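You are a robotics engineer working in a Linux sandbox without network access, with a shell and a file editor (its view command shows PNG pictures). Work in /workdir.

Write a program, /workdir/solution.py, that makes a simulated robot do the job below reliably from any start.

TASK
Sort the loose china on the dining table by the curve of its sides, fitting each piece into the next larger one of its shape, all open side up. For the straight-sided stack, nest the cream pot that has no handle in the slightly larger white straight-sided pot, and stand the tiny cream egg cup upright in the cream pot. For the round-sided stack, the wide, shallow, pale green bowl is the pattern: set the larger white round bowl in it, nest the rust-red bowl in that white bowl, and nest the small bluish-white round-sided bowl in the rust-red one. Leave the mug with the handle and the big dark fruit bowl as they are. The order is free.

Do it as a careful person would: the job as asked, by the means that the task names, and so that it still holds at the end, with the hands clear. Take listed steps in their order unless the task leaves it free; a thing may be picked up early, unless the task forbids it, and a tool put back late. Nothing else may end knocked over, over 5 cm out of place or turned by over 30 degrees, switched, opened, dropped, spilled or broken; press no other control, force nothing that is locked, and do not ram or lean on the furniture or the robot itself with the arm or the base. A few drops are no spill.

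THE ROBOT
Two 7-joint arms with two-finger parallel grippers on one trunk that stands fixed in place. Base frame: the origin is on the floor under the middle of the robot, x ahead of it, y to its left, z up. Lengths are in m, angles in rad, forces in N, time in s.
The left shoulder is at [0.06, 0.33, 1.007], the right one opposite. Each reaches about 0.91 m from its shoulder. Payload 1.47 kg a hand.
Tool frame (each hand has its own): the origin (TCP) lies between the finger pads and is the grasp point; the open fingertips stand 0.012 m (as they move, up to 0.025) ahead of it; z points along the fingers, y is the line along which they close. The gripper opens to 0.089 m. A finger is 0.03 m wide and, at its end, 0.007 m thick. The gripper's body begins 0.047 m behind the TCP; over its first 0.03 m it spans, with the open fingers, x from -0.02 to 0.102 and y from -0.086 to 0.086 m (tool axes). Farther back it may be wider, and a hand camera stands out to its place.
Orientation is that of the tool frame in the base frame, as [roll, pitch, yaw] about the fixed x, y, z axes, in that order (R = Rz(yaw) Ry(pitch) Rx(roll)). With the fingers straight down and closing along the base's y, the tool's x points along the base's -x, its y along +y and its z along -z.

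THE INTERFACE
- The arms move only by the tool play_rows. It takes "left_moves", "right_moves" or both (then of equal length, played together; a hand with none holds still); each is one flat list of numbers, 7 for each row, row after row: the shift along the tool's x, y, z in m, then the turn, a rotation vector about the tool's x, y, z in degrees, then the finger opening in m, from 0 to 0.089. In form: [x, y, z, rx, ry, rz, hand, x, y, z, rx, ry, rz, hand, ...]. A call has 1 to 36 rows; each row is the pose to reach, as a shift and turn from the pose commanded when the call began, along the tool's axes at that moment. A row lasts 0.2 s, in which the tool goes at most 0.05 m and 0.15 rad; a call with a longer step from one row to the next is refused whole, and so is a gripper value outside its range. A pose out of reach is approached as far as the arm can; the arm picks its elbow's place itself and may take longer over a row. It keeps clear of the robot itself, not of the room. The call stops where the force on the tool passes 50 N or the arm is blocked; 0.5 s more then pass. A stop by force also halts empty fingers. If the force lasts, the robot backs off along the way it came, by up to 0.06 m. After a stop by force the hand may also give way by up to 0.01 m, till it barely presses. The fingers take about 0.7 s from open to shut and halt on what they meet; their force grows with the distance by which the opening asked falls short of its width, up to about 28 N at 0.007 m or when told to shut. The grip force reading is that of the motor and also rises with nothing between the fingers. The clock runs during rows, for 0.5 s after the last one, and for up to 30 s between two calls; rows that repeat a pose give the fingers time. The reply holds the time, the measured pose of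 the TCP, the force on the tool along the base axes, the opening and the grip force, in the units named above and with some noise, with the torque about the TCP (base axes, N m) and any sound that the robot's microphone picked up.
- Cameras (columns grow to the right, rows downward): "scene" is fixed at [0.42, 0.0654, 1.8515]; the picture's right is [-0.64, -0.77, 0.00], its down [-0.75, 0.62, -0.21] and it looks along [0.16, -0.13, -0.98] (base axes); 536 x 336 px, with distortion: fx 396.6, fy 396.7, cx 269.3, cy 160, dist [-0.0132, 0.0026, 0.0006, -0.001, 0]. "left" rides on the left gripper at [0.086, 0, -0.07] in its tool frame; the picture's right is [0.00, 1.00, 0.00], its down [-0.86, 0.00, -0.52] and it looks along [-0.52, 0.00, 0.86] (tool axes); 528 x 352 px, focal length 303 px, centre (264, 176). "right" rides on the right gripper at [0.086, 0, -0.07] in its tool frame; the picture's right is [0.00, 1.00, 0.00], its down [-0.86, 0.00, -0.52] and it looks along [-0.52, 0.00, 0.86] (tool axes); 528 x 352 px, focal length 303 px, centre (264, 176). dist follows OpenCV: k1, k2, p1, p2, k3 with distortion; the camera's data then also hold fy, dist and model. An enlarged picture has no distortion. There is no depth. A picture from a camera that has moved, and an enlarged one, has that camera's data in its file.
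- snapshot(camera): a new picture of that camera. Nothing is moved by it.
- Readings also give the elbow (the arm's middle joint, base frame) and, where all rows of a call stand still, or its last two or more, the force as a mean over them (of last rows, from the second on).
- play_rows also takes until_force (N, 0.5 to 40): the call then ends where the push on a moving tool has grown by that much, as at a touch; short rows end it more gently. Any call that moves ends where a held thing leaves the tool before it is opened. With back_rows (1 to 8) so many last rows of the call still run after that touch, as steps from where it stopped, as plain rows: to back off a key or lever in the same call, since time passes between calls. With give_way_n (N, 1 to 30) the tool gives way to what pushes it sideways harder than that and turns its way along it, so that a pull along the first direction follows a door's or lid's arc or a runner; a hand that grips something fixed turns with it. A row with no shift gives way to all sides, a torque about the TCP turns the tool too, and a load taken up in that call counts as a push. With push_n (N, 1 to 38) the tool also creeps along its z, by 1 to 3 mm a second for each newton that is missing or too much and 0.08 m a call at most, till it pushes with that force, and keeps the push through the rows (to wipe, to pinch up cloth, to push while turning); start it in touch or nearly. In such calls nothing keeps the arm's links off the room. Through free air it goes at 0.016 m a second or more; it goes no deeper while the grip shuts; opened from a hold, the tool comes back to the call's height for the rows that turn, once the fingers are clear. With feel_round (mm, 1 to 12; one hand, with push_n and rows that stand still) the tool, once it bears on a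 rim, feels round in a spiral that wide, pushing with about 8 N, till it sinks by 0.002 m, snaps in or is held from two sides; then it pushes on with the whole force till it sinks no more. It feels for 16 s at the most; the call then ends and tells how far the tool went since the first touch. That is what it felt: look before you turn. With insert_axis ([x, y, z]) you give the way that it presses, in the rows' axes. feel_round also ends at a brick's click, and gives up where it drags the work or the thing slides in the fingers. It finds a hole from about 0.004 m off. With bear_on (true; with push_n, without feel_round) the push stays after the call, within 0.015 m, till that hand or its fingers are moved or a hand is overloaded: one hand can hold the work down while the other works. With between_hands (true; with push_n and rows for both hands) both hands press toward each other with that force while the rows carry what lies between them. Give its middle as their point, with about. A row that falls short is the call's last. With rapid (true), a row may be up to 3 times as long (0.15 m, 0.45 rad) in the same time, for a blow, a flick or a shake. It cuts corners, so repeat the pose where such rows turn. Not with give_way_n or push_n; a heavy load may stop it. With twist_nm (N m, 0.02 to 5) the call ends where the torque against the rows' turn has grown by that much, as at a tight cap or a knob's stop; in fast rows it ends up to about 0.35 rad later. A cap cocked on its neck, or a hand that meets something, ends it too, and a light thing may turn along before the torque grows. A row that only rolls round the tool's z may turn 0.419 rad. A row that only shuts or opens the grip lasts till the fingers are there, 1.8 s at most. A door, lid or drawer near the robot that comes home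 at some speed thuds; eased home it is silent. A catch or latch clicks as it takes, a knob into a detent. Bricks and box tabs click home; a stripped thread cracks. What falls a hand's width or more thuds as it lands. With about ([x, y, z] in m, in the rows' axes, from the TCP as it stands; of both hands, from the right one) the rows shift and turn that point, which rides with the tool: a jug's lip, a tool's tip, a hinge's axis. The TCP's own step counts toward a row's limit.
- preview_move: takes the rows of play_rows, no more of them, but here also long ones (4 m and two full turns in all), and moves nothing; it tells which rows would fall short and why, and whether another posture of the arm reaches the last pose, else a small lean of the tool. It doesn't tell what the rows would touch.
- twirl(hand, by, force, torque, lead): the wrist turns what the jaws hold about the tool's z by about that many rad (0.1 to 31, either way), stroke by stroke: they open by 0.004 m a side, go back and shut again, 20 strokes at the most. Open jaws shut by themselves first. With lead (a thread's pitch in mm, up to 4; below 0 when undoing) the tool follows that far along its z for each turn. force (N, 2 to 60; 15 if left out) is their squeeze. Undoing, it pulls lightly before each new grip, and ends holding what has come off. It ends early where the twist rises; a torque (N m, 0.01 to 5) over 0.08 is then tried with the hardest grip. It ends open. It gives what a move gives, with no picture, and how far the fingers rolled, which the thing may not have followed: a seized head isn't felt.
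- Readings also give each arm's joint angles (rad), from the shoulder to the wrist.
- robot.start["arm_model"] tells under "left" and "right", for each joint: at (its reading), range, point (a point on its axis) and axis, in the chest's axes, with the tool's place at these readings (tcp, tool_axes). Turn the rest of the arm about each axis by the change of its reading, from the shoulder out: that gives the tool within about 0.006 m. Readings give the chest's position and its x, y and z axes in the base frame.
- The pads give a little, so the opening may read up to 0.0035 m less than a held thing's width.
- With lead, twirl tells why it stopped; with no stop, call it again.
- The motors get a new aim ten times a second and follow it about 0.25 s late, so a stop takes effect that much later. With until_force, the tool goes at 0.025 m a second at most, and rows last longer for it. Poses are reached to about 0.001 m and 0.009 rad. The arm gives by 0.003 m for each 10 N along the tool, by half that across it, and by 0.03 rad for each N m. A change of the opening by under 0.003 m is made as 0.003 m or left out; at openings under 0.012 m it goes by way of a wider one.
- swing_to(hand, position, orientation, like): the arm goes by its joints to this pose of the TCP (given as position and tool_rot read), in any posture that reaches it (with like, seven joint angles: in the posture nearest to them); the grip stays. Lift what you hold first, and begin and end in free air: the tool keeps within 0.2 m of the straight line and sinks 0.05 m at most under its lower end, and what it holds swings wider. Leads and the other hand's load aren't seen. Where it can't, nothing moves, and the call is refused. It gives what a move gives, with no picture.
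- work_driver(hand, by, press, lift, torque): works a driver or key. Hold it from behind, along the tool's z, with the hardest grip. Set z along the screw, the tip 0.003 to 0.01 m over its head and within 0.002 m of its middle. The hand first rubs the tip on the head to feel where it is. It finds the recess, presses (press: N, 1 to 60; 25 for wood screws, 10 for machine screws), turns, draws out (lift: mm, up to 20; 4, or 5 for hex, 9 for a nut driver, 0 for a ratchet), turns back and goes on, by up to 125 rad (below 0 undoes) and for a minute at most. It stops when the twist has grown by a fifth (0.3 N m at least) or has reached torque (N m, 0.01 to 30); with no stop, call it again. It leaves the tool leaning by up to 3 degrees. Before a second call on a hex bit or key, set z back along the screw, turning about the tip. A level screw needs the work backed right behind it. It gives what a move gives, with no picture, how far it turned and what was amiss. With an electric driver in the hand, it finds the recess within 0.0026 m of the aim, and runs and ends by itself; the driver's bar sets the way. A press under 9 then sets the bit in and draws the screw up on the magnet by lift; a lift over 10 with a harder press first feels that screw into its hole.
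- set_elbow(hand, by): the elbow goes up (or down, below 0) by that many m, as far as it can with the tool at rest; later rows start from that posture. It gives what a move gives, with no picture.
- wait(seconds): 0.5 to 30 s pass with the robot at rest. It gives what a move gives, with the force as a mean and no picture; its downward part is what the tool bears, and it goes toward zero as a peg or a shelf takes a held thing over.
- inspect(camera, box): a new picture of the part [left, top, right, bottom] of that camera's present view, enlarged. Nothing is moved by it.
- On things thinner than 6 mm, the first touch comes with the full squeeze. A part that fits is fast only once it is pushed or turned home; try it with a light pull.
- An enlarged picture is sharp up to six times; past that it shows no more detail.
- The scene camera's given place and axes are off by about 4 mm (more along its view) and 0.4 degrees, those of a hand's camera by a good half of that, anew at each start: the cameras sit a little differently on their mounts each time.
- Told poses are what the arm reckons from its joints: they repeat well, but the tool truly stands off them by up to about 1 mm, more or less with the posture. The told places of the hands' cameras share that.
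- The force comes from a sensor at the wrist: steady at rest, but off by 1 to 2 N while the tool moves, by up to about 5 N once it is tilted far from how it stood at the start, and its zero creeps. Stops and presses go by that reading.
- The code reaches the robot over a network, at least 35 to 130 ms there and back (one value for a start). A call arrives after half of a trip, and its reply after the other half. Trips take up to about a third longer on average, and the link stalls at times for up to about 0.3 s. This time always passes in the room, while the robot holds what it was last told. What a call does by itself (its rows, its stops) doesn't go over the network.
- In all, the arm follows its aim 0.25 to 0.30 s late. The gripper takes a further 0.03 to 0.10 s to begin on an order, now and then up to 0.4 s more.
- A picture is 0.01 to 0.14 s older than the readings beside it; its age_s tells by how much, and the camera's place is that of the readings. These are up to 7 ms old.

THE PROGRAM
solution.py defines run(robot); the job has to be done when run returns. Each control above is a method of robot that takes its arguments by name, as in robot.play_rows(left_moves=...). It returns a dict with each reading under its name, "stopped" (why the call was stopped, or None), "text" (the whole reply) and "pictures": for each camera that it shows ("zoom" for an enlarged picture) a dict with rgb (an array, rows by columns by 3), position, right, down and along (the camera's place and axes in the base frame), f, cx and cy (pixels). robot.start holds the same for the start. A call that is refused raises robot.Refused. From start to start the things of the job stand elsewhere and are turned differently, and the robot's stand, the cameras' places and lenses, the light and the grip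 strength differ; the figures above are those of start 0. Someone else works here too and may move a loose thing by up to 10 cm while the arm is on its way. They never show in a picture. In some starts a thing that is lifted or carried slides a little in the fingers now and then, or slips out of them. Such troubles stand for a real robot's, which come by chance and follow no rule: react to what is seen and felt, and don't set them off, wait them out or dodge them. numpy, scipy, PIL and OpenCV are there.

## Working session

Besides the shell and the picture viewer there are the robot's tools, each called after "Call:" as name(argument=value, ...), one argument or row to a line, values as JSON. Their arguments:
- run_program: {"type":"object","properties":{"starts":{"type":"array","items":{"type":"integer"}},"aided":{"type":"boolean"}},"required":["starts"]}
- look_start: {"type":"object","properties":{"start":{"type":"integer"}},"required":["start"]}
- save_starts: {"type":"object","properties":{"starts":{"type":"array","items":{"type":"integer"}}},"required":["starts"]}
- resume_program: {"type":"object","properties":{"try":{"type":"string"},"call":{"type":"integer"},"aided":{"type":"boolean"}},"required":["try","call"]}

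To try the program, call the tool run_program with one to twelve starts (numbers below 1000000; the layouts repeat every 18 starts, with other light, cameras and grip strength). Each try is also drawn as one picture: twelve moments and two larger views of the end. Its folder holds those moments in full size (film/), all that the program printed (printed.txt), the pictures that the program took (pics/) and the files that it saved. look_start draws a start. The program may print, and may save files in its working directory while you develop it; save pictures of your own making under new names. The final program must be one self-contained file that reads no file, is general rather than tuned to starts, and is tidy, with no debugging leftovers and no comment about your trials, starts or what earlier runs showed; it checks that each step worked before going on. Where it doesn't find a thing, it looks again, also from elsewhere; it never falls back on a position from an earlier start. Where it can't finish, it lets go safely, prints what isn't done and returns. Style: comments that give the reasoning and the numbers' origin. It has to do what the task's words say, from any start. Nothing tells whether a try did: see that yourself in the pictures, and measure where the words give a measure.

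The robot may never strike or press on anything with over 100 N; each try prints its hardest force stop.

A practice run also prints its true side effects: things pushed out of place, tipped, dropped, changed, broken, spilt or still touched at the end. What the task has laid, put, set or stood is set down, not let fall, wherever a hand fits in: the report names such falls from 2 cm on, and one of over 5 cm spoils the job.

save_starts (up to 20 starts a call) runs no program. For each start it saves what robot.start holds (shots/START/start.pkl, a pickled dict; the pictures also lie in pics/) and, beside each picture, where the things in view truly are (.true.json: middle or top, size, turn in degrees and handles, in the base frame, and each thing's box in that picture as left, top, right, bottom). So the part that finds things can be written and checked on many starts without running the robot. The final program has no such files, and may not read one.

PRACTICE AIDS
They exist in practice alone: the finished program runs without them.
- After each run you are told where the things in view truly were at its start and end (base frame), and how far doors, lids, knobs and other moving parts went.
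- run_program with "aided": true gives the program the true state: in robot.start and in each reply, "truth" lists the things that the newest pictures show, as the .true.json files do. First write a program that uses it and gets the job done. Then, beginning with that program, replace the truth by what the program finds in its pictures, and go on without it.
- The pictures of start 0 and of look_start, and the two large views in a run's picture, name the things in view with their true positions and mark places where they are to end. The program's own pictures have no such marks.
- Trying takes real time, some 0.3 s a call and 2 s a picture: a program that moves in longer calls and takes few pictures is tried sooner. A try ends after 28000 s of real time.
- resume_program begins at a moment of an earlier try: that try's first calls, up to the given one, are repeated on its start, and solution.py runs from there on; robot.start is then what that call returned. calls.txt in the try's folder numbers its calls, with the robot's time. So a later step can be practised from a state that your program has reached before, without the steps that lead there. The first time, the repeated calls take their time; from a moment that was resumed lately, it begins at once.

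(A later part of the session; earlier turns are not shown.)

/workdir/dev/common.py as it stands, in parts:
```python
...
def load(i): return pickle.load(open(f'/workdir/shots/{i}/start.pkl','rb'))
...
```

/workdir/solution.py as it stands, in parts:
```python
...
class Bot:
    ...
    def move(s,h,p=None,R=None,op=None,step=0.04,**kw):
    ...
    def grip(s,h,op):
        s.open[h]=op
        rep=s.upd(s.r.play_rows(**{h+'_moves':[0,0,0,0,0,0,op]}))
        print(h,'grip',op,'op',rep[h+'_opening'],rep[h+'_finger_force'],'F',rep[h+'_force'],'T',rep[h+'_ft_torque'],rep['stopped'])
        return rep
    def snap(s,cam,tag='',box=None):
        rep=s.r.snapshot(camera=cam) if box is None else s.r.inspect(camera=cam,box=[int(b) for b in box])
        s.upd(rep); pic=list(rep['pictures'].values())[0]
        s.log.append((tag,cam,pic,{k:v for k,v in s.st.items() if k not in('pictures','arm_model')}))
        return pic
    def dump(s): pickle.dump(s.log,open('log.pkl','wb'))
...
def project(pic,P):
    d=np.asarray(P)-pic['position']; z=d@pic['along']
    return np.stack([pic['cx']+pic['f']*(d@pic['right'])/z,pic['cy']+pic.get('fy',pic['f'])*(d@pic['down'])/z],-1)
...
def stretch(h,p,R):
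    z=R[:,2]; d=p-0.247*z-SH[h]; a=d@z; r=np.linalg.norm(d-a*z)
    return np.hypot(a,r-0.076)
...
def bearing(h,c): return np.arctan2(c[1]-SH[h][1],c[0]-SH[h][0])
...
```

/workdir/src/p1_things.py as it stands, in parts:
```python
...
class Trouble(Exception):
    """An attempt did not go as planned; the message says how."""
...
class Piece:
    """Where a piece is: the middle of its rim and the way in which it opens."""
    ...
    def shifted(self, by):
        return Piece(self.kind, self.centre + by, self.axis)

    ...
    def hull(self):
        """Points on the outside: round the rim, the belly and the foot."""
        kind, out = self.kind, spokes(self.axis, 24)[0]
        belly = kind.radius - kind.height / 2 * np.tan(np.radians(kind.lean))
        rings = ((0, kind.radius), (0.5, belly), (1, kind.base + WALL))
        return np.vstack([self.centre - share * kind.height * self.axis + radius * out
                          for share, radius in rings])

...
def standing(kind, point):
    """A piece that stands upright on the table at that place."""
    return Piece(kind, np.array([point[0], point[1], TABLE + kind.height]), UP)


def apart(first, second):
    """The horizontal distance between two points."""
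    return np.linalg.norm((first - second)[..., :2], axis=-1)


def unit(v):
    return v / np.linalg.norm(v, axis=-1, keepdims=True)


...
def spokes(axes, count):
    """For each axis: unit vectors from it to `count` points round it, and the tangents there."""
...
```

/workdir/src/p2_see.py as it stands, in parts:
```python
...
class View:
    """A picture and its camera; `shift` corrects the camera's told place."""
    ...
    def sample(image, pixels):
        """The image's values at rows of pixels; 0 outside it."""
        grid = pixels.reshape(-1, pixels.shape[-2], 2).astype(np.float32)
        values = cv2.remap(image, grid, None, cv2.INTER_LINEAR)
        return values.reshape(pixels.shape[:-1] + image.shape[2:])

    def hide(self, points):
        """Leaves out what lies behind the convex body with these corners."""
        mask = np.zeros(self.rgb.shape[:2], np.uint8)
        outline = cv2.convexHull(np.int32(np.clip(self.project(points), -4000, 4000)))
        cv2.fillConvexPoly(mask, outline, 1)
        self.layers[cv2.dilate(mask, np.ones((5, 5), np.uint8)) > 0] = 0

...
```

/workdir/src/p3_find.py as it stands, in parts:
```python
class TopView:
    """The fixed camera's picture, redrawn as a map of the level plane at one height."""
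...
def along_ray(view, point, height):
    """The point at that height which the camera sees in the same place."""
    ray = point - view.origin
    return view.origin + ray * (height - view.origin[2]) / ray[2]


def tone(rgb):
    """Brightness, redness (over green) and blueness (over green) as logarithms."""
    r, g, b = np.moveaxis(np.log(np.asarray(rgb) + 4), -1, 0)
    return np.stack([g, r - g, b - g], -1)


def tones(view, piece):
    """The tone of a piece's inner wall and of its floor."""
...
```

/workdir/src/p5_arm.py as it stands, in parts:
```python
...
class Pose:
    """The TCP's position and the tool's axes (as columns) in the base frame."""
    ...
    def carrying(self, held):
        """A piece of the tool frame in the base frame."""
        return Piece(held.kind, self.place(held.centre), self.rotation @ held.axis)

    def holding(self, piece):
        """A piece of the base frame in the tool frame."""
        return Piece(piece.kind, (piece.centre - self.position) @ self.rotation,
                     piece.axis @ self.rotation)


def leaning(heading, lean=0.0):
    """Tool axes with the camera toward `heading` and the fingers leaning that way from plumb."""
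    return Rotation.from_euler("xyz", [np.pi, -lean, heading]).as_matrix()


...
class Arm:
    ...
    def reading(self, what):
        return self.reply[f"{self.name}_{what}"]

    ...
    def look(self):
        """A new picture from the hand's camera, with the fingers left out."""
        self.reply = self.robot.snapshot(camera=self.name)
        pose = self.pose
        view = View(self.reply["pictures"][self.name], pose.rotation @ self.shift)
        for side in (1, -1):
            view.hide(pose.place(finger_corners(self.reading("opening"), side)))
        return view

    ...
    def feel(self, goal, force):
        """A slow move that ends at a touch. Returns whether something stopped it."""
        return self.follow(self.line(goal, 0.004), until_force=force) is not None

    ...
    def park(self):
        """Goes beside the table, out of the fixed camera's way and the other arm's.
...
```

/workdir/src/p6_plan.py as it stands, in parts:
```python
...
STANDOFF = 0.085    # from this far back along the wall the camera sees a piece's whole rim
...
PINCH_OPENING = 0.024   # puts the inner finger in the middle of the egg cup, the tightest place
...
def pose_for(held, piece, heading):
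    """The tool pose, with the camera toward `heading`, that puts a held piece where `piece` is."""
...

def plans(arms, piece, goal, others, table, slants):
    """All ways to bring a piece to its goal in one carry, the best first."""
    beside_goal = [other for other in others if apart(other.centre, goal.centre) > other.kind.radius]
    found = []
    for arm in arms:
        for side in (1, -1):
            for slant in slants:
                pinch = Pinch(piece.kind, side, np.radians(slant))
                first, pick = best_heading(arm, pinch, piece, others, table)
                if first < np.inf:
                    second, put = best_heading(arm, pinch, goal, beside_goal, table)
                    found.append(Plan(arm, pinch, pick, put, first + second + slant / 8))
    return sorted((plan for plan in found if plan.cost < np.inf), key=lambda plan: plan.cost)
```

```bash
cd /workdir; cat > src/p4_survey.py <<'EOF'


# ---------------------------------------------------------------------------- the survey

# Tones of the inner wall and the floor relative to the wood, which cancels light and colour cast.
TONES = {WHITE_POT: [[0.05, -0.12, 0.21], [-0.20, -0.14, 0.23]],
         CREAM_POT: [[0.10, -0.05, 0.05], [-0.53, -0.01, -0.01]],
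         EGG_CUP: [[-0.31, -0.02, 0.01], [-1.04, -0.01, -0.01]],
         GREEN_BOWL: [[-0.08, -0.21, 0.12], [0.11, -0.20, 0.13]],
         WHITE_BOWL: [[0.26, -0.10, 0.17], [0.25, -0.10, 0.16]],
         RED_BOWL: [[-0.66, 0.53, -0.14], [-0.70, 0.47, -0.05]],
         SMALL_BOWL: [[0.11, -0.14, 0.23], [0.13, -0.14, 0.23]]}
TONE_SCATTER = np.array([[0.12, 0.04, 0.04], [0.16, 0.04, 0.04]])


class Survey:
    """What one picture of the table shows: the pieces that are open to view, and bare wood."""

    def __init__(self, robot, camera, view, heights):
        """`heights` has the kinds to look for, with the heights at which their rims should be."""
        self.view = view
        top = TopView(view, TABLE + 0.053)
        ahead = (abs(top.points[..., 0] - 0.75) < 0.2) & (abs(top.points[..., 1]) < 0.35)
        self.wood = tone(np.median(top.rgb[ahead & top.rgb.any(2)], 0))
        zooms, rated = [], []
        for kind, rings in top.rings(list(heights)).items():
            guesses = [(score, Piece(kind, along_ray(view, point, heights[kind]), UP))
                       for score, point in rings]
            guesses = sorted(((score - self.off_tone(guess), guess) for score, guess in guesses),
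                             key=lambda pair: -pair[0])
            for value, guess in guesses[:3]:
                if value < 0.3:
                    break
                zoom = next((z for place, z in zooms if apart(place, guess.centre) < 0.03), None)
                if zoom is None:
                    zoom = self.enlarge(robot, camera, guess)
                    zooms.append((guess.centre, zoom))
                piece, score, _ = fit_rim(zoom, guess, 0.003, 0.002, 1)
                rated.append((score - self.off_tone(piece), piece))
        self.rated = rated
        self.pieces = {}
        for value, piece in sorted(rated, key=lambda pair: -pair[0]):
            taken = any(apart(piece.centre, other.centre) < max(piece.kind.radius, other.kind.radius)
                        for other in self.pieces.values())
            if value > 0.3 and piece.kind not in self.pieces and not taken:
                self.pieces[piece.kind] = piece

    def off_tone(self, piece):
        """What a piece's colour takes off its rim's score."""
        miss = tones(self.view, piece) - self.wood - TONES[piece.kind]
        return 0.04 * np.linalg.norm(miss / TONE_SCATTER)

    def enlarge(self, robot, camera, piece):
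        """A view of the piece with a margin, at about 0.5 mm a pixel for the small ones."""
        scale = self.view.focal[0] / np.linalg.norm(piece.centre - self.view.origin)
        half = scale * max(0.085, piece.kind.radius + 0.03) * np.array([1.6, 1])
        middle, size = self.view.project(piece.centre), self.view.rgb.shape[1::-1]
        box = np.r_[np.maximum(middle - half, 0), np.minimum(middle + half, size)]
        picture = robot.inspect(camera=camera, box=[int(side) for side in box])["pictures"]["zoom"]
        return View(picture, self.view.origin - picture["position"])

    def bare(self, points):
        """Whether the camera sees wood through these points, so that nothing can be at them."""
        seen = tone(self.view.sample(self.view.rgb, self.view.project(points))) - self.wood
        return (abs(seen[..., 0] + 0.15) < 0.5) & (abs(seen[..., 1:]) < 0.1).all(-1)

    def cluttered(self, points):
        """Whether something other than the china may be at these points."""
        known = [apart(along_ray(self.view, points, piece.centre[2]), piece.centre)
                 < piece.kind.radius + 0.02 for piece in self.pieces.values()]
        return ~(self.bare(points) | np.any(known, 0))
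EOF
python3 - <<'EOF'
s=open('/workdir/src/p3_find.py').read()
s=s.replace("return view.origin + ray * (height - view.origin[2]) / ray[2]","return view.origin + ray * (height - view.origin[2]) / ray[..., 2:]")
open('/workdir/src/p3_find.py','w').write(s)
EOF
cat > src/p7_job.py <<'EOF'


# ---------------------------------------------------------------------------- the job

FOUND = 0.38        # a rim that is there scores 0.5 to 0.7, wood grain and shadows under 0.3
CLEAR = 0.02        # a carried piece passes this far over the rims of the others
ATTEMPTS = 6        # at one piece


def look_poses(arm, piece):
    """Poses that show a piece from 0.24 m and 30 degrees off plumb, the handiest first."""
    poses = []
    for turn in (0, 45, -45, 90, -90):
        heading = arm.bearing(piece.centre) + np.radians(turn)
        # The camera looks 31 degrees back from the fingers: over them at a lean of 55, under at 0.
        for lean, sight in ((55, 30), (0, -30)):
            rotation = leaning(heading, np.radians(lean))
            camera = piece.centre - 0.24 * leaning(heading, np.radians(sight))[:, 2]
            poses.append(Pose(camera - rotation @ [0.086, 0, -0.07], rotation))
    return [pose for pose in poses if 0.36 < arm.stretch(pose) < 0.63]


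def refit(view, guess, sideways, lengthways=0.002, tilt=1.0):
    """The piece as a hand's camera shows it near the guess."""
    piece, score, seen = fit_rim(view, guess, sideways, lengthways, tilt)
    if score < FOUND:
        raise Trouble(f"the {guess.kind.name} is not where it was")
    return piece


class Job:
    def __init__(self, robot):
        self.robot = robot
        self.arms = [Arm(robot, "left"), Arm(robot, "right")]
        self.nests = {stack: [] for stack in STACKS}    # the pieces in place, outermost first

    # ---- looking

    def survey(self):
        """Finds the loose pieces and the top piece of each stack."""
        for arm in self.arms:
            arm.park()
        heights = {}
        for stack, nest in self.nests.items():
            heights.update({kind: TABLE + kind.height for kind in stack[len(nest):]})
            heights.update({top.kind: top.centre[2] for top in nest[-1:]})
        view = View(self.robot.snapshot(camera="scene")["pictures"]["scene"])
        return Survey(self.robot, "scene", view, heights)

    def close_look(self, piece, arm=None):
        """A picture of the piece's place from a hand's camera."""
        arm = arm or min(self.arms, key=lambda arm: apart(arm.shoulder, piece.centre))
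        poses = look_poses(arm, piece)
        if not poses:
            raise Trouble(f"the {piece.kind.name} is out of reach")
        self.use(arm).move(poses[0], WIDE)
        return arm.look()

    def use(self, arm):
        for other in self.arms:
            if other is not arm:
                other.park()
        return arm

    # ---- one piece

    def pick(self, plan, piece):
        """Pinches the piece, which is measured twice on the way in case it has been moved."""
        arm, pinch = self.use(plan.arm), plan.pinch

        def backed(by):
            pose = pose_for(pinch.held, piece, plan.pick)
            return pose.shifted(-by * pose.rotation @ pinch.down)

        near = piece.kind.depth + 0.018
        for standoff, sideways in ((STANDOFF, 0.007), (near, 0.002)):
            arm.move(backed(standoff), PINCH_OPENING)
            piece = refit(arm.look(), piece, sideways)
        arm.move(backed(near - 0.008))
        if arm.feel(backed(0), 5):
            raise Trouble(f"a finger met something at the {piece.kind.name}")
        arm.grip(0)
        if not arm.holds:
            raise Trouble(f"the fingers missed the {piece.kind.name}")
        return arm.pose.holding(piece)

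    def check_hold(self, arm, held):
        """Measures how the piece sits in the fingers. Returns that and the picture."""
        if not arm.holds:
            raise Trouble(f"the {held.kind.name} slipped out of the fingers")
        view = arm.look()
        piece = refit(view, arm.pose.carrying(held), 0.003, 0.004, 4)
        return arm.pose.holding(piece), view

    def put(self, plan, held, goal, host):
        arm, kind = plan.arm, held.kind
        held, view = self.check_hold(arm, held)
        if host:
            view.hide(arm.pose.carrying(held).hull())
            host = refit(view, host, 0.002, 0.001, 0.5)
            goal = Piece(kind, host.seat(kind).centre, UP)
            pose = pose_for(held, goal, plan.put)
            inward = unit((goal.centre - pose.position) * [1, 1, 0])
            goal = goal.shifted(SIDESTEP[kind] * inward)
        seat = pose_for(held, goal, plan.put)
        height = arm.pose.carrying(held).centre[2] - goal.centre[2]
        arm.move(seat.shifted(height * UP))
        arm.feel(seat.shifted(-0.006 * UP), 3)
        if not arm.holds:
            raise Trouble(f"the {held.kind.name} slipped out of the fingers")
        gap = arm.pose.position[2] - seat.position[2]
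        if gap > 0.016:
            raise Trouble(f"the {held.kind.name} does not go down into its place")
        arm.grip(arm.reading("opening") + 0.009)
        arm.move(arm.pose.shifted(-STANDOFF * arm.pose.rotation @ plan.pinch.down), step=0.012)

    def transfer(self, plan, piece, goal, host, others):
        arm = plan.arm
        held = self.pick(plan, piece)
        arm.move(arm.pose.shifted(0.02 * UP), step=0.01)
        held, _ = self.check_hold(arm, held)
        start = arm.pose.carrying(held)
        way = np.linspace(start.centre, goal.centre, 30)
        rims = [other.centre[2] for other in others
                if apart(way, other.centre).min() < other.kind.radius + piece.kind.radius + 0.03]
        height = max(rims + [TABLE]) + CLEAR + piece.kind.height
        for place, heading in ((start, arm.pose.heading), (goal, plan.put)):
            level_piece = Piece(piece.kind, np.r_[place.centre[:2], height], UP)
            arm.move(pose_for(held, level_piece, heading), step=0.025, about=held.centre)
        self.put(plan, held, goal, host)

    def relay(self, piece, goal, others, table):
        """A bare spot where one arm can leave the piece for the other, with the plan to get there."""
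        kind = piece.kind
        cells = np.stack(np.meshgrid(np.arange(0.5, 0.8, 0.02), np.arange(-0.2, 0.21, 0.02), [TABLE]), -1)
        cells = cells.reshape(-1, 3)
        disc = np.vstack([share * (kind.radius + 0.02) * spokes(UP, 24)[0] for share in (0.3, 0.65, 1)])
        free = table.bare(cells[:, None] + disc).mean(1) > 0.97
        for other in others:
            free &= apart(cells, other.centre) > other.kind.radius + kind.radius + 0.03
        options = []
        for cell in sorted(cells[free], key=lambda cell: apart(cell, np.array([0.62, 0, 0])))[:12:3]:
            spot = standing(kind, cell)
            legs = [plans(self.arms, *ends, others, table)[:1] for ends in ((piece, spot), (spot, goal))]
            if all(legs):
                options.append((legs[0][0].cost + legs[1][0].cost, legs[0][0], spot))
        return min(options, key=lambda option: option[0], default=(np.inf, None, None))

    def advance(self, stack):
        """One attempt to bring the next piece of a stack into its place, or nearer to it."""
        nest = self.nests[stack]
        table = self.survey()
        top = stack[max(len(nest) - 1, 0)]
        kind = stack[stack.index(top) + 1]
        for needed in (top, kind):
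            if needed not in table.pieces:
                raise Trouble(f"the {needed.name} is not to be seen")
        host = refit(self.close_look(table.pieces[top]), table.pieces[top], 0.01)
        if not nest:
            nest.append(host)
        nest[:] = [piece.shifted(host.centre - nest[-1].centre) for piece in nest]
        # The fixed camera errs by up to 2 cm, but by much the same all over the table.
        error = (host.centre - table.pieces[top].centre) * [1, 1, 0]
        pieces = {k: piece.shifted(error) for k, piece in table.pieces.items()}
        piece = pieces.pop(kind)
        others = list(pieces.values()) + [p for n in self.nests.values() for p in n[:-1]]
        goal = Piece(kind, host.seat(kind).centre, UP)
        direct = plans(self.arms, piece, goal, others, table)[:1]
        cost = direct[0].cost if direct else np.inf
        if cost > 3:
            relayed, plan, spot = self.relay(piece, goal, others, table)
            if relayed + 2 < cost:
                print(f"The {plan.arm.name} arm leaves the {kind.name} for the other one.")
                self.transfer(plan, piece, spot, None, others)
                return
        if not direct:
            raise Trouble(f"no arm can bring the {kind.name} to the {top.name}")
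        print(f"The {direct[0].arm.name} arm sets the {kind.name} in the {top.name}.")
        self.transfer(direct[0], piece, goal, host, others)
        nest.append(refit(self.close_look(goal, direct[0].arm), goal, 0.004, 0.003, 3))

    def recover(self):
        for arm in self.arms:
            if not arm.parked:
                arm.grip(PINCH_OPENING)
                arm.move(arm.pose.shifted(0.08 * UP), step=0.012)

    def run(self):
        for stack, nest in self.nests.items():
            attempts = 0
            while len(nest) < len(stack) and attempts < ATTEMPTS:
                before = len(nest)
                try:
                    self.advance(stack)
                except (Trouble, self.robot.Refused) as trouble:
                    print(f"Trying again: {trouble}.")
                    self.recover()
                attempts = attempts + 1 if len(nest) == before else 0
        for arm in self.arms:
            arm.park()


SIDESTEP = {EGG_CUP: 0.003, CREAM_POT: 0.003, SMALL_BOWL: 0.005, RED_BOWL: 0.0, WHITE_BOWL: 0.0}


def run(robot):
    Job(robot).run()
EOF
sed -i 's/def plans(arms, piece, goal, others, table, slants):/def plans(arms, piece, goal, others, table):/; s/for slant in slants:/for slant in range(0, 36, 5):/' src/p6_plan.py
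cat > dev/wrap.py <<'EOF'


# ======== dev logging (not part of the final program)
import pickle as _pk, time as _tm, traceback as _tb, sys as _sys
_TN={'egg cup':EGG_CUP,'sugar pot':CREAM_POT,'sugar basin':WHITE_POT,'dessert dish':SMALL_BOWL,'soup bowl':RED_BOWL,'cereal bowl':WHITE_BOWL,'pasta bowl':GREEN_BOWL}
_LOG=[]; _S={'truth':{},'n':0,'t':0}
def _true(kind):
    for n,o in _S['truth'].items():
        if _TN.get(n) is kind: return o
def _brief(o): return f"{o['name']} {o.get('centre')} tilt {o.get('tilt')} z {o.get('foot_top_z')}"
class _Proxy:
    def __init__(s,r): s._r=r; s.start=r.start; s.Refused=r.Refused; s._note(r.start)
    def _note(s,rep):
        for o in rep.get('truth') or []: _S['truth'][o['name']]=o
        _S['t']=rep.get('t',_S['t'])
    def __getattr__(s,name):
        f=getattr(s._r,name)
        def call(**k):
            rep=f(**k); _S['n']+=1; s._note(rep)
            pics={c:{**p,'rgb':cv2.imencode('.png',np.asarray(p['rgb'])[:,:,::-1])[1]} for c,p in (rep.get('pictures') or {}).items()}
            _LOG.append(dict(n=_S['n'],call=name,args=k,rep={**{a:b for a,b in rep.items() if a not in('pictures','arm_model')},'pictures':pics}))
            if name in('play_rows','swing_to'):
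                h=k.get('hand') or ('left' if 'left_moves' in k else 'right')
                hold=''
                if rep[h+'_opening']<0.03 and _S.get('kind') and _true(_S['kind']):
                    o=_true(_S['kind']); hold=f" | {o['centre']} tilt {o['tilt']} z {o['foot_top_z']}"
                print(f"   #{_S['n']} t{rep['t']:.1f} {name[:5]} {h[0]} {len(k.get(h+'_moves',[]))//7}r p{rep[h+'_position']} F{rep[h+'_force']} op {rep[h+'_opening']} {rep[h+'_finger_force']}{hold} {(rep['stopped'] or '')[:50]}{' SOUND '+str(rep['sound']) if rep.get('sound') else ''}")
            return rep
        return call
_fit_rim=fit_rim
def fit_rim(view,guess,*a,**k):
    r=_fit_rim(view,guess,*a,**k); o=_true(guess.kind); p=r[0]; err=''
    if o and o.get('centre'):
        mid=p.centre-p.axis*p.kind.height/2; err=f"err {np.round((mid-o['centre'])*1e3,1)} true tilt {o['tilt']}"
    _LOG.append(dict(n=_S['n'],call='fit',kind=guess.kind.name,guess=(guess.centre,guess.axis),spread=a,fit=(p.centre,p.axis),score=r[1],seen=r[2],origin=view.origin,truth=dict(_S['truth'])))
    print(f"     fit #{_S['n']} {guess.kind.name} at {np.round(p.centre,3)} moved {np.round((p.centre-guess.centre)*1e3,1)} tilt {p.tilt:.1f} score {r[1]:.2f} seen {r[2]:.2f} {err}")
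    return r
_pick=Job.pick
def _pick2(self,plan,piece,*a,**k):
    _S['kind']=piece.kind
    print(f"  PLAN {plan.arm.name} side {plan.pinch.side} slant {np.degrees(plan.pinch.slant):.0f} pick {np.degrees(plan.pick):.0f} put {np.degrees(plan.put):.0f} cost {plan.cost:.1f}")
    return _pick(self,plan,piece,*a,**k)
Job.pick=_pick2
_run=run
def run(robot):
    np.set_printoptions(suppress=True,legacy='1.25'); t0=_tm.time()
    try: _run(_Proxy(robot))
    except Exception: _tb.print_exc(file=_sys.stdout)
    finally:
        _pk.dump(_LOG,open('log.pkl','wb')); print('robot t',_S['t'],'calls',_S['n'],'cpu',round(_tm.process_time()),'real',round(_tm.time()-t0)); print('\n'*40)
EOF
cat > build.sh <<'EOF'
#!/bin/sh
cd /workdir; if [ "$1" = dev ]; then cat src/p*.py dev/wrap.py $2 > solution.py; else cat src/p*.py > solution.py; fi; python3 -m py_compile solution.py && rm -rf __pycache__; wc -l solution.py
EOF
chmod +x build.sh; ./build.sh dev; python3 -c "
import pickle
L=pickle.load(open('runs/005_start0/log.pkl','rb')); print(L[5][3].keys()); print(L[5][3]['text'][:1500])"
```

```text
944 solution.py
dict_keys(['stopped', 'text', 't', 'left_position', 'left_tool_rot', 'left_force', 'left_ft_torque', 'left_opening', 'left_finger_force', 'left_joint angles', 'left_elbow', 'right_position', 'right_tool_rot', 'right_force', 'right_ft_torque', 'right_opening', 'right_finger_force', 'right_joint angles', 'right_elbow', 'chest position', 'chest axes', 'taken', 'truth', "left joints allow a turn about the tool's z of", "right joints allow a turn about the tool's z of", 'left_mean force', 'right_mean force', 'right hand out of reach, approached as far as the arm can'])
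taken
```

Call:
run_program(
  starts=[0],
  aided=true,
)

```text
start 0: the program ran to its end; ended at 15 s after 12 calls; force stops 0; side effects: none; picture: runs/010_start0/film.png
truly, at the start (base frame, m): sugar pot middle [0.532, 0.029, 0.788], turned -95.0 degrees; sugar basin1 top [0.748, -0.105, 0.765], turned 8.0 degrees; egg cup middle [0.53, -0.059, 0.784], turned 4.0 degrees; counter sugar top [0.532, 0.029, 0.765], turned -95.0 degrees; cereal bowl middle [0.589, -0.204, 0.788], turned 11.0 degrees; pasta bowl4 top [0.81, 0.11, 0.767], turned 90.0 degrees; soup bowl middle [0.597, 0.2, 0.791], turned 77.0 degrees; cereal bowl4 top [0.589, -0.204, 0.767], turned 11.0 degrees; dessert dish middle [0.834, -0.292, 0.783], turned 1.0 degrees; soup bowl3 top [0.597, 0.2, 0.767], turned 77.0 degrees
truly, at the end (base frame, m): sugar pot middle [0.532, 0.029, 0.788], turned -95.0 degrees; sugar basin1 top [0.748, -0.105, 0.765], turned 8.0 degrees; egg cup middle [0.53, -0.059, 0.784], turned 4.0 degrees; counter sugar top [0.532, 0.029, 0.765], turned -95.0 degrees; cereal bowl middle [0.589, -0.204, 0.788], turned 11.0 degrees; pasta bowl4 top [0.81, 0.11, 0.767], turned 90.0 degrees; soup bowl middle [0.597, 0.2, 0.791], turned 77.0 degrees; dessert dish middle [0.834, -0.292, 0.783], turned 1.0 degrees; soup bowl3 top [0.597, 0.2, 0.767], turned 77.0 degrees; sugar basin middle [0.748, -0.105, 0.79], turned 8.0 degrees; pasta bowl middle [0.81, 0.11, 0.783], turned 90.0 degrees; napkin middle [0.679, -0.448, 0.761], its own corners [[0.818, -0.585, 0.761], [0.808, -0.31, 0.762], [0.541, -0.311, 0.766], [0.541, -0.589, 0.761]], 99% lying open; salt shaker middle [0.95, -0.33, 0.804], turned 90.0 degrees; pepper mill middle [1.01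, -0.25, 0.85], turned 90.0 degrees; mug middle [0.87, -0.481, 0.805], turned 90.0 degrees
truly, parts that move: right dining table drawer slides from 0 (shut) to 605 (open) mm: 0 at the start, 0 to 0 on the way, 0 at the end
   #1 t4.0 swing l 0r p[0.3402, 0.5, 1.05] F[-0.2, 0.0, 0.1] op 0.0887 0.1 
   #2 t7.5 swing r 0r p[0.3398, -0.5004, 1.0498] F[-0.2, -0.2, -0.1] op 0.0887 0.1 
     fit #4 white pot at [ 0.747 -0.11   0.819] moved [-0.7  1.2 -0.9] tilt 0.1 score 0.67 seen 1.00 
     fit #5 white pot at [ 0.821 -0.286  0.82 ] moved [1.2 1.4 0. ] tilt 0.7 score 0.35 seen 1.00 
     fit #6 cream pot at [0.531 0.024 0.814] moved [ 1.6  1.1 -0.7] tilt 0.5 score 0.63 seen 1.00 err [-0.4 -5.4 -1.2] true tilt 0
     fit #7 egg cup at [ 0.529 -0.064  0.808] moved [ 1.4 -0.8  0.4] tilt 0.3 score 0.67 seen 1.00 err [-0.5 -5.   0.4] true tilt 0
     fit #8 pale green bowl at [0.808 0.104 0.806] moved [ 1.1 -1.  -0.7] tilt 0.5 score 0.61 seen 1.00 
     fit #9 white bowl at [ 0.588 -0.209  0.815] moved [-1.   0.3 -0.9] tilt 0.5 score 0.69 seen 1.00 err [-0.3 -4.9 -0.9] true tilt 0
     fit #10 rust-red bowl at [0.596 0.195 0.82 ] moved [ 0.4  0.5 -0.9] tilt 0.2 score 0.55 seen 1.00 err [-0.6 -5.6 -1.4] true tilt 0
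     fit #10 small bluish-white bowl at [ 0.833 -0.297  0.806] moved [ 2.3  0.9 -0.5] tilt 0.2 score 0.70 seen 1.00 err [-1.4 -4.6 -0.5] true tilt 0
     fit #10 small bluish-white bowl at [ 0.747 -0.111  0.805] moved [-3.   0.2 -0.8] tilt 0.3 score 0.37 seen 1.00 err [-87.2 180.9  -0.8] true tilt 0
   #11 t14.6 play_ r 14r p[0.639, -0.1422, 0.9162] F[-0.6, 0.3, 0.3] op 0.0887 0.1 
Traceback (most recent call last):
  File "solution.py", line 941, in run
    try: _run(_Proxy(robot))
         ~~~~^^^^^^^^^^^^^^^
  File "solution.py", line 894, in run
    Job(robot).run()
    ~~~~~~~~~~~~~~^^
  File "solution.py", line 881, in run
    self.advance(stack)
    ~~~~~~~~~~~~^^^^^^^
  File "solution.py", line 845, in advance
    host = refit(self.close_look(table.pieces[top]), table.pieces[top], 0.01)
                 ~~~~~~~~~~~~~~~^^^^^^^^^^^^^^^^^^^
  File "solution.py", line 744, in close_look
    return arm.look()
           ~~~~~~~~^^
  File "solution.py", line 524, in look
    pose = self.pose
           ^^^^^^^^^
  File "solution.py", line 493, in pose
    return Pose(np.array(self.reading("position")),
                         ~~~~~~~~~~~~^^^^^^^^^^^^
  File "solution.py", line 489, in reading
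    return self.reply[f"{self.name}_{what}"]
           ~~~~~~~~~~^^^^^^^^^^^^^^^^^^^^^^^
KeyError: 'right_position'
robot t 14.6 calls 12 cpu 3 real 24
```

```bash
cd /workdir; python3 - <<'EOF'
s=open('src/p5_arm.py').read()
s=s.replace('''        self.reply = self.robot.snapshot(camera=self.name)
        pose = self.pose
        view = View(self.reply["pictures"][self.name], pose.rotation @ self.shift)
''','''        pose = self.pose
        picture = self.robot.snapshot(camera=self.name)["pictures"][self.name]
        view = View(picture, pose.rotation @ self.shift)
''')
open('src/p5_arm.py','w').write(s)
s=open('dev/wrap.py').read()
s=s.replace("def _true(kind):\n    for n,o in _S['truth'].items():","def _true(kind):\n    for n,o in _S['truth'].items():")
open('dev/wrap.py','w').write(s)
EOF
./build.sh dev
```

```text
944 solution.py
```

Call:
run_program(
  starts=[0],
  aided=true,
)

```text
start 0: the program ran to its end; ended at 30 s after 25 calls; force stops 0; side effects: counter sugar tipped; picture: runs/011_start0/film.png
truly, at the start (base frame, m): sugar pot middle [0.532, 0.029, 0.788], turned -95.0 degrees; sugar basin1 top [0.748, -0.105, 0.765], turned 8.0 degrees; egg cup middle [0.53, -0.059, 0.784], turned 4.0 degrees; counter sugar top [0.532, 0.029, 0.765], turned -95.0 degrees; cereal bowl middle [0.589, -0.204, 0.788], turned 11.0 degrees; pasta bowl4 top [0.81, 0.11, 0.767], turned 90.0 degrees; soup bowl middle [0.597, 0.2, 0.791], turned 77.0 degrees; cereal bowl4 top [0.589, -0.204, 0.767], turned 11.0 degrees; dessert dish middle [0.834, -0.292, 0.783], turned 1.0 degrees; soup bowl3 top [0.597, 0.2, 0.767], turned 77.0 degrees
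truly, at the end (base frame, m): sugar pot middle [0.278, -0.195, 0.037], turned -168.0 degrees; sugar basin1 top [0.748, -0.105, 0.765], turned 8.0 degrees; egg cup middle [0.53, -0.059, 0.784], turned 4.0 degrees; counter sugar top [0.274, -0.172, 0.035], turned -168.0 degrees; cereal bowl middle [0.589, -0.204, 0.788], turned 11.0 degrees; pasta bowl4 top [0.81, 0.11, 0.767], turned 90.0 degrees; soup bowl middle [0.597, 0.2, 0.791], turned 77.0 degrees; cereal bowl4 top [0.589, -0.204, 0.767], turned 11.0 degrees; dessert dish middle [0.834, -0.292, 0.783], turned 1.0 degrees; soup bowl3 top [0.597, 0.2, 0.767], turned 77.0 degrees; sugar basin middle [0.748, -0.105, 0.79], turned 8.0 degrees; pasta bowl middle [0.81, 0.11, 0.783], turned 90.0 degrees
truly, parts that move: right dining table drawer slides from 0 (shut) to 605 (open) mm: 0 at the start, 0 to 0 on the way, 0 at the end
72 28.0 | [0.532, 0.031, 0.788] tilt 0 z [0.76, 0.816] 
   #20 t25.8 play_ r 3r p[0.4943, 0.0378, 0.8475] F[-0.5, 0.5, -1.7] op 0.0072 27.9 | [0.532, 0.03, 0.807] tilt 0 z [0.779, 0.836] 
     fit #21 cream pot at [0.531 0.031 0.837] moved [-0.2  1.8  1.2] tilt 0.3 score 0.63 seen 0.70 err [-1.5  0.5  2.2] true tilt 0
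   #22 t27.3 play_ r 3r p[0.4942, 0.0372, 0.905] F[-0.3, 0.6, -1.3] op 0.0072 27.7 | [0.532, 0.03, 0.865] tilt 1 z [0.837, 0.893] 
   #23 t28.5 play_ r 11r p[0.5235, 0.0158, 0.9046] F[-0.6, -0.2, -1.5] op 0.0072 27.8 | [0.561, 0.011, 0.865] tilt 1 z [0.837, 0.893] 
Trying again: the right arm falls short of its aim.
   #24 t29.5 play_ r 1r p[0.5239, 0.0163, 0.9049] F[-0.4, 0.4, -0.3] op 0.0244 0.1 | [0.359, -0.007, 0.112] tilt 21 z [0.068, 0.157] 
   #25 t30.4 play_ r 7r p[0.5229, 0.0152, 0.9124] F[0.0, -0.3, -0.2] op 0.0244 0.1 | [0.278, -0.195, 0.037] tilt 84 z [-0.017, 0.091] 
Traceback (most recent call last):
  File "solution.py", line 881, in run
    self.advance(stack)
    ~~~~~~~~~~~~^^^^^^^
  File "solution.py", line 866, in advance
    self.transfer(direct[0], piece, goal, host, others)
    ~~~~~~~~~~~~~^^^^^^^^^^^^^^^^^^^^^^^^^^^^^^^^^^^^^^
  File "solution.py", line 816, in transfer
    arm.move(pose_for(held, level_piece, heading), step=0.025, about=held.centre)
    ~~~~~~~~^^^^^^^^^^^^^^^^^^^^^^^^^^^^^^^^^^^^^^^^^^^^^^^^^^^^^^^^^^^^^^^^^^^^^
  File "solution.py", line 562, in move
    stopped = self.follow(self.line(goal, step, about))
  File "solution.py", line 545, in follow
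    raise Trouble(f"the {self.name} arm falls short of its aim")
<run_path>.Trouble: the right arm falls short of its aim

During handling of the above exception, another exception occurred:

Traceback (most recent call last):
  File "solution.py", line 941, in run
    try: _run(_Proxy(robot))
         ~~~~^^^^^^^^^^^^^^^
  File "solution.py", line 894, in run
    Job(robot).run()
    ~~~~~~~~~~~~~~^^
  File "solution.py", line 884, in run
    self.recover()
    ~~~~~~~~~~~~^^
  File "solution.py", line 873, in recover
    arm.move(arm.pose.shifted(0.08 * UP), step=0.012)
    ~~~~~~~~^^^^^^^^^^^^^^^^^^^^^^^^^^^^^^^^^^^^^^^^^
  File "solution.py", line 562, in move
    stopped = self.follow(self.line(goal, step, about))
  File "solution.py", line 545, in follow
    raise Trouble(f"the {self.name} arm falls short of its aim")
<run_path>.Trouble: the right arm falls short of its aim
robot t 30.4 calls 25 cpu 4 real 50
```

```bash
cd /workdir; grep -v '^$' runs/011_start0/printed.txt | head -40; python3 -c "
import pickle
L=pickle.load(open('runs/011_start0/log.pkl','rb'))
for l in L:
    if l['call'] in('play_rows','swing_to'):
        r=l['rep']; print(l['n'],r['right_joint angles'],r['right_elbow'],r['right_tool_rot'],[ (k,v) for k,v in r.items() if 'reach' in k or 'short' in k or 'itself' in k])
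print([l for l in L if l['n']==23 and l['call']=='play_rows'][0]['rep']['text'][:1500])
"
```

```text
   #1 t4.0 swing l 0r p[0.3402, 0.4999, 1.0493] F[-0.1, -0.1, 0.1] op 0.0887 0.1 
   #2 t7.5 swing r 0r p[0.3397, -0.5001, 1.0499] F[-0.2, 0.0, -0.2] op 0.0887 0.1 
     fit #4 white pot at [ 0.747 -0.11   0.819] moved [-0.7  1.2 -0.9] tilt 0.1 score 0.67 seen 1.00 
     fit #5 white pot at [ 0.821 -0.286  0.82 ] moved [1.1 1.5 0.3] tilt 0.7 score 0.35 seen 1.00 
     fit #6 cream pot at [0.531 0.024 0.814] moved [ 1.6  1.1 -0.8] tilt 0.5 score 0.63 seen 1.00 err [-0.4 -5.4 -1.3] true tilt 0
     fit #7 egg cup at [ 0.529 -0.064  0.808] moved [ 1.4 -0.8  0.4] tilt 0.2 score 0.67 seen 1.00 err [-0.5 -5.   0.4] true tilt 0
     fit #8 pale green bowl at [0.808 0.104 0.807] moved [ 1.  -1.  -0.5] tilt 0.5 score 0.61 seen 1.00 
     fit #9 white bowl at [ 0.588 -0.209  0.815] moved [-1.1  0.3 -0.6] tilt 0.1 score 0.68 seen 1.00 err [-0.7 -4.9 -0.6] true tilt 0
     fit #10 rust-red bowl at [0.596 0.195 0.82 ] moved [ 0.4  0.5 -1. ] tilt 0.2 score 0.55 seen 1.00 err [-0.6 -5.5 -1.5] true tilt 0
     fit #10 small bluish-white bowl at [ 0.833 -0.296  0.806] moved [ 2.3  0.9 -0.4] tilt 0.2 score 0.70 seen 1.00 err [-1.4 -4.6 -0.4] true tilt 0
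     fit #10 small bluish-white bowl at [ 0.747 -0.111  0.805] moved [-3.1  0.2 -0.6] tilt 0.3 score 0.37 seen 1.00 err [-87.2 181.   -0.6] true tilt 0
   #11 t14.6 play_ r 14r p[0.6407, -0.1443, 0.9149] F[-0.7, 0.5, 0.4] op 0.0887 0.1 
     fit #12 white pot at [ 0.749 -0.104  0.819] moved [ 2.3  6.3 -0.6] tilt 0.1 score 0.63 seen 1.00 err [ 1.3  1.2 -1.4] true tilt 0
The right arm sets the cream pot in the white pot.
  PLAN right side 1 slant 0 pick 77 put 98 cost 0.6
   #13 t19.2 play_ r 12r p[0.4876, 0.0402, 0.91] F[-0.4, 0.3, 0.0] op 0.0241 0.1 | [0.532, 0.029, 0.788] tilt 0 z [0.76, 0.815] 
     fit #14 cream pot at [0.531 0.03  0.815] moved [-2.5 -0.4  1.2] tilt 0.1 score 0.64 seen 0.93 err [-0.8  0.6 -0. ] true tilt 0
   #15 t20.5 play_ r 2r p[0.4908, 0.0393, 0.8575] F[-0.8, 0.6, -0.3] op 0.0241 0.1 | [0.532, 0.029, 0.788] tilt 0 z [0.76, 0.815] 
     fit #16 cream pot at [0.531 0.029 0.816] moved [-0.6 -0.1  0.5] tilt 0.5 score 0.62 seen 0.85 err [-1.2  0.5  0.4] true tilt 0
   #17 t21.6 play_ r 1r p[0.4928, 0.0376, 0.8494] F[-0.5, 0.0, 0.0] op 0.0241 0.0 | [0.532, 0.029, 0.788] tilt 0 z [0.76, 0.815] 
   #18 t23.5 play_ r 6r p[0.494, 0.0377, 0.8271] F[-0.6, 0.4, -0.3] op 0.0241 0.1 | [0.532, 0.029, 0.788] tilt 0 z [0.76, 0.815] 
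   #19 t24.5 play_ r 1r p[0.494, 0.0385, 0.8278] F[-0.2, 0.0, 0.0] op 0.0072 28.0 | [0.532, 0.031, 0.788] tilt 0 z [0.76, 0.816] 
   #20 t25.8 play_ r 3r p[0.4943, 0.0378, 0.8475] F[-0.5, 0.5, -1.7] op 0.0072 27.9 | [0.532, 0.03, 0.807] tilt 0 z [0.779, 0.836] 
     fit #21 cream pot at [0.531 0.031 0.837] moved [-0.2  1.8  1.2] tilt 0.3 score 0.63 seen 0.70 err [-1.5  0.5  2.2] true tilt 0
   #22 t27.3 play_ r 3r p[0.4942, 0.0372, 0.905] F[-0.3, 0.6, -1.3] op 0.0072 27.7 | [0.532, 0.03, 0.865] tilt 1 z [0.837, 0.893] 
   #23 t28.5 play_ r 11r p[0.5235, 0.0158, 0.9046] F[-0.6, -0.2, -1.5] op 0.0072 27.8 | [0.561, 0.011, 0.865] tilt 1 z [0.837, 0.893] 
Trying again: the right arm falls short of its aim.
   #24 t29.5 play_ r 1r p[0.5239, 0.0163, 0.9049] F[-0.4, 0.4, -0.3] op 0.0244 0.1 | [0.359, -0.007, 0.112] tilt 21 z [0.068, 0.157] 
   #25 t30.4 play_ r 7r p[0.5229, 0.0152, 0.9124] F[0.0, -0.3, -0.2] op 0.0244 0.1 | [0.278, -0.195, 0.037] tilt 84 z [-0.017, 0.091] 
Traceback (most recent call last):
  File "solution.py", line 881, in run
    self.advance(stack)
    ~~~~~~~~~~~~^^^^^^^
  File "solution.py", line 866, in advance
    self.transfer(direct[0], piece, goal, host, others)
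    ~~~~~~~~~~~~~^^^^^^^^^^^^^^^^^^^^^^^^^^^^^^^^^^^^^^
  File "solution.py", line 816, in transfer
    arm.move(pose_for(held, level_piece, heading), step=0.025, about=held.centre)
    ~~~~~~~~^^^^^^^^^^^^^^^^^^^^^^^^^^^^^^^^^^^^^^^^^^^^^^^^^^^^^^^^^^^^^^^^^^^^^
  File "solution.py", line 562, in move
1 [1.686, -0.597, -0.984, 1.85, -0.489, 1.641, -2.389] [0.12, -0.465, 1.266] [3.14, 0.0, -3.14] []
2 [-0.532, -0.52, -0.014, 2.288, -0.003, 1.372, 0.003] [-0.0269, -0.28, 1.2869] [-3.138, -0.002, -0.546] []
11 [-2.274, -0.414, 2.431, 2.327, -0.473, -0.548, 0.571] [0.1861, -0.2351, 1.2589] [3.142, -0.96, 0.311] []
13 [-2.135, -1.141, 2.119, 0.679, -2.327, -1.513, 2.238] [0.2469, -0.1192, 1.1041] [3.03, 0.007, 1.344] []
15 [-2.094, -1.147, 2.185, 0.845, -2.353, -1.365, 2.182] [0.237, -0.1091, 1.1] [3.039, 0.0, 1.353] []
17 [-2.073, -1.143, 2.178, 0.895, -2.349, -1.328, 2.175] [0.2319, -0.1061, 1.1011] [3.026, -0.003, 1.342] []
18 [-2.066, -1.168, 2.178, 0.925, -2.327, -1.288, 2.15] [0.232, -0.103, 1.0939] [3.026, -0.002, 1.351] []
19 [-2.066, -1.169, 2.178, 0.923, -2.325, -1.288, 2.15] [0.232, -0.103, 1.0939] [3.026, -0.005, 1.351] []
20 [-2.073, -1.155, 2.155, 0.89, -2.321, -1.333, 2.155] [0.233, -0.1061, 1.0989] [3.028, -0.004, 1.351] []
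22 [-2.136, -1.15, 2.089, 0.702, -2.292, -1.497, 2.203] [0.2471, -0.1199, 1.1029] [3.028, -0.004, 1.351] []
23 [-2.288, -1.241, 1.986, 0.483, -2.143, -1.578, 2.149] [0.2831, -0.1469, 1.0821] [3.025, -0.007, 1.403] [('right hand out of reach, approached as far as the arm can', 'row 2 (row 2: joint 6 at its end (1 is at the shoulder); short by 0.011 m and 0.017 rad)')]
24 [-2.306, -1.251, 1.979, 0.443, -2.129, -1.588, 2.164] [0.2871, -0.151, 1.0789] [3.023, -0.008, 1.403] []
25 [-2.304, -1.244, 1.955, 0.443, -2.112, -1.604, 2.159] [0.286, -0.152, 1.0829] [3.022, -0.01, 1.403] [('right hand out of reach, approached as far as the arm can', 'row 1 (row 1: joint 6 at its end (1 is at the shoulder); short by 0.004 m and 0.0 rad)')]
t: 28.5
left_position: [0.3407, 0.4995, 1.0494]
left_tool_rot: [-3.14, 0.002, 0.544]
left_force: [-0.3, 0.2, 0.0]
left_ft_torque: [-0.03, -0.03, -0.01]
left_opening: 0.0887
left_finger_force: 0.0
left_joint angles: [-0.513, -0.517, -0.023, 2.285, -0.012, 1.375, 0.014]
left_elbow: [-0.027, 0.282, 1.2881]
right_position: [0.5235, 0.0158, 0.9046]
right_tool_rot: [3.025, -0.007, 1.403]
right_force: [-0.6, -0.2, -1.5]
right_ft_torque: [0.03, -0.05, 0.0]
right_opening: 0.0072
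right_finger_force: 27.8
right_joint angles: [-2.288, -1.241, 1.986, 0.483, -2.143, -1.578, 2.149]
right_elbow: [0.2831, -0.1469, 1.0821]
right hand out of reach, approached as far as the arm can: row 2 (row 2: joint 6 at its end (1 is at the shoulder); short by 0.011 m and 0.017 rad)
right joints allow a turn about the tool's z of: [0.873, -5.236]
chest position: [-0.0, -0.0, 1.0068]
chest axes: [[1.0, 0.0, 0.0], [0.0, 1.0, 0.0], [0.0, 0.0, 1.0]]
```

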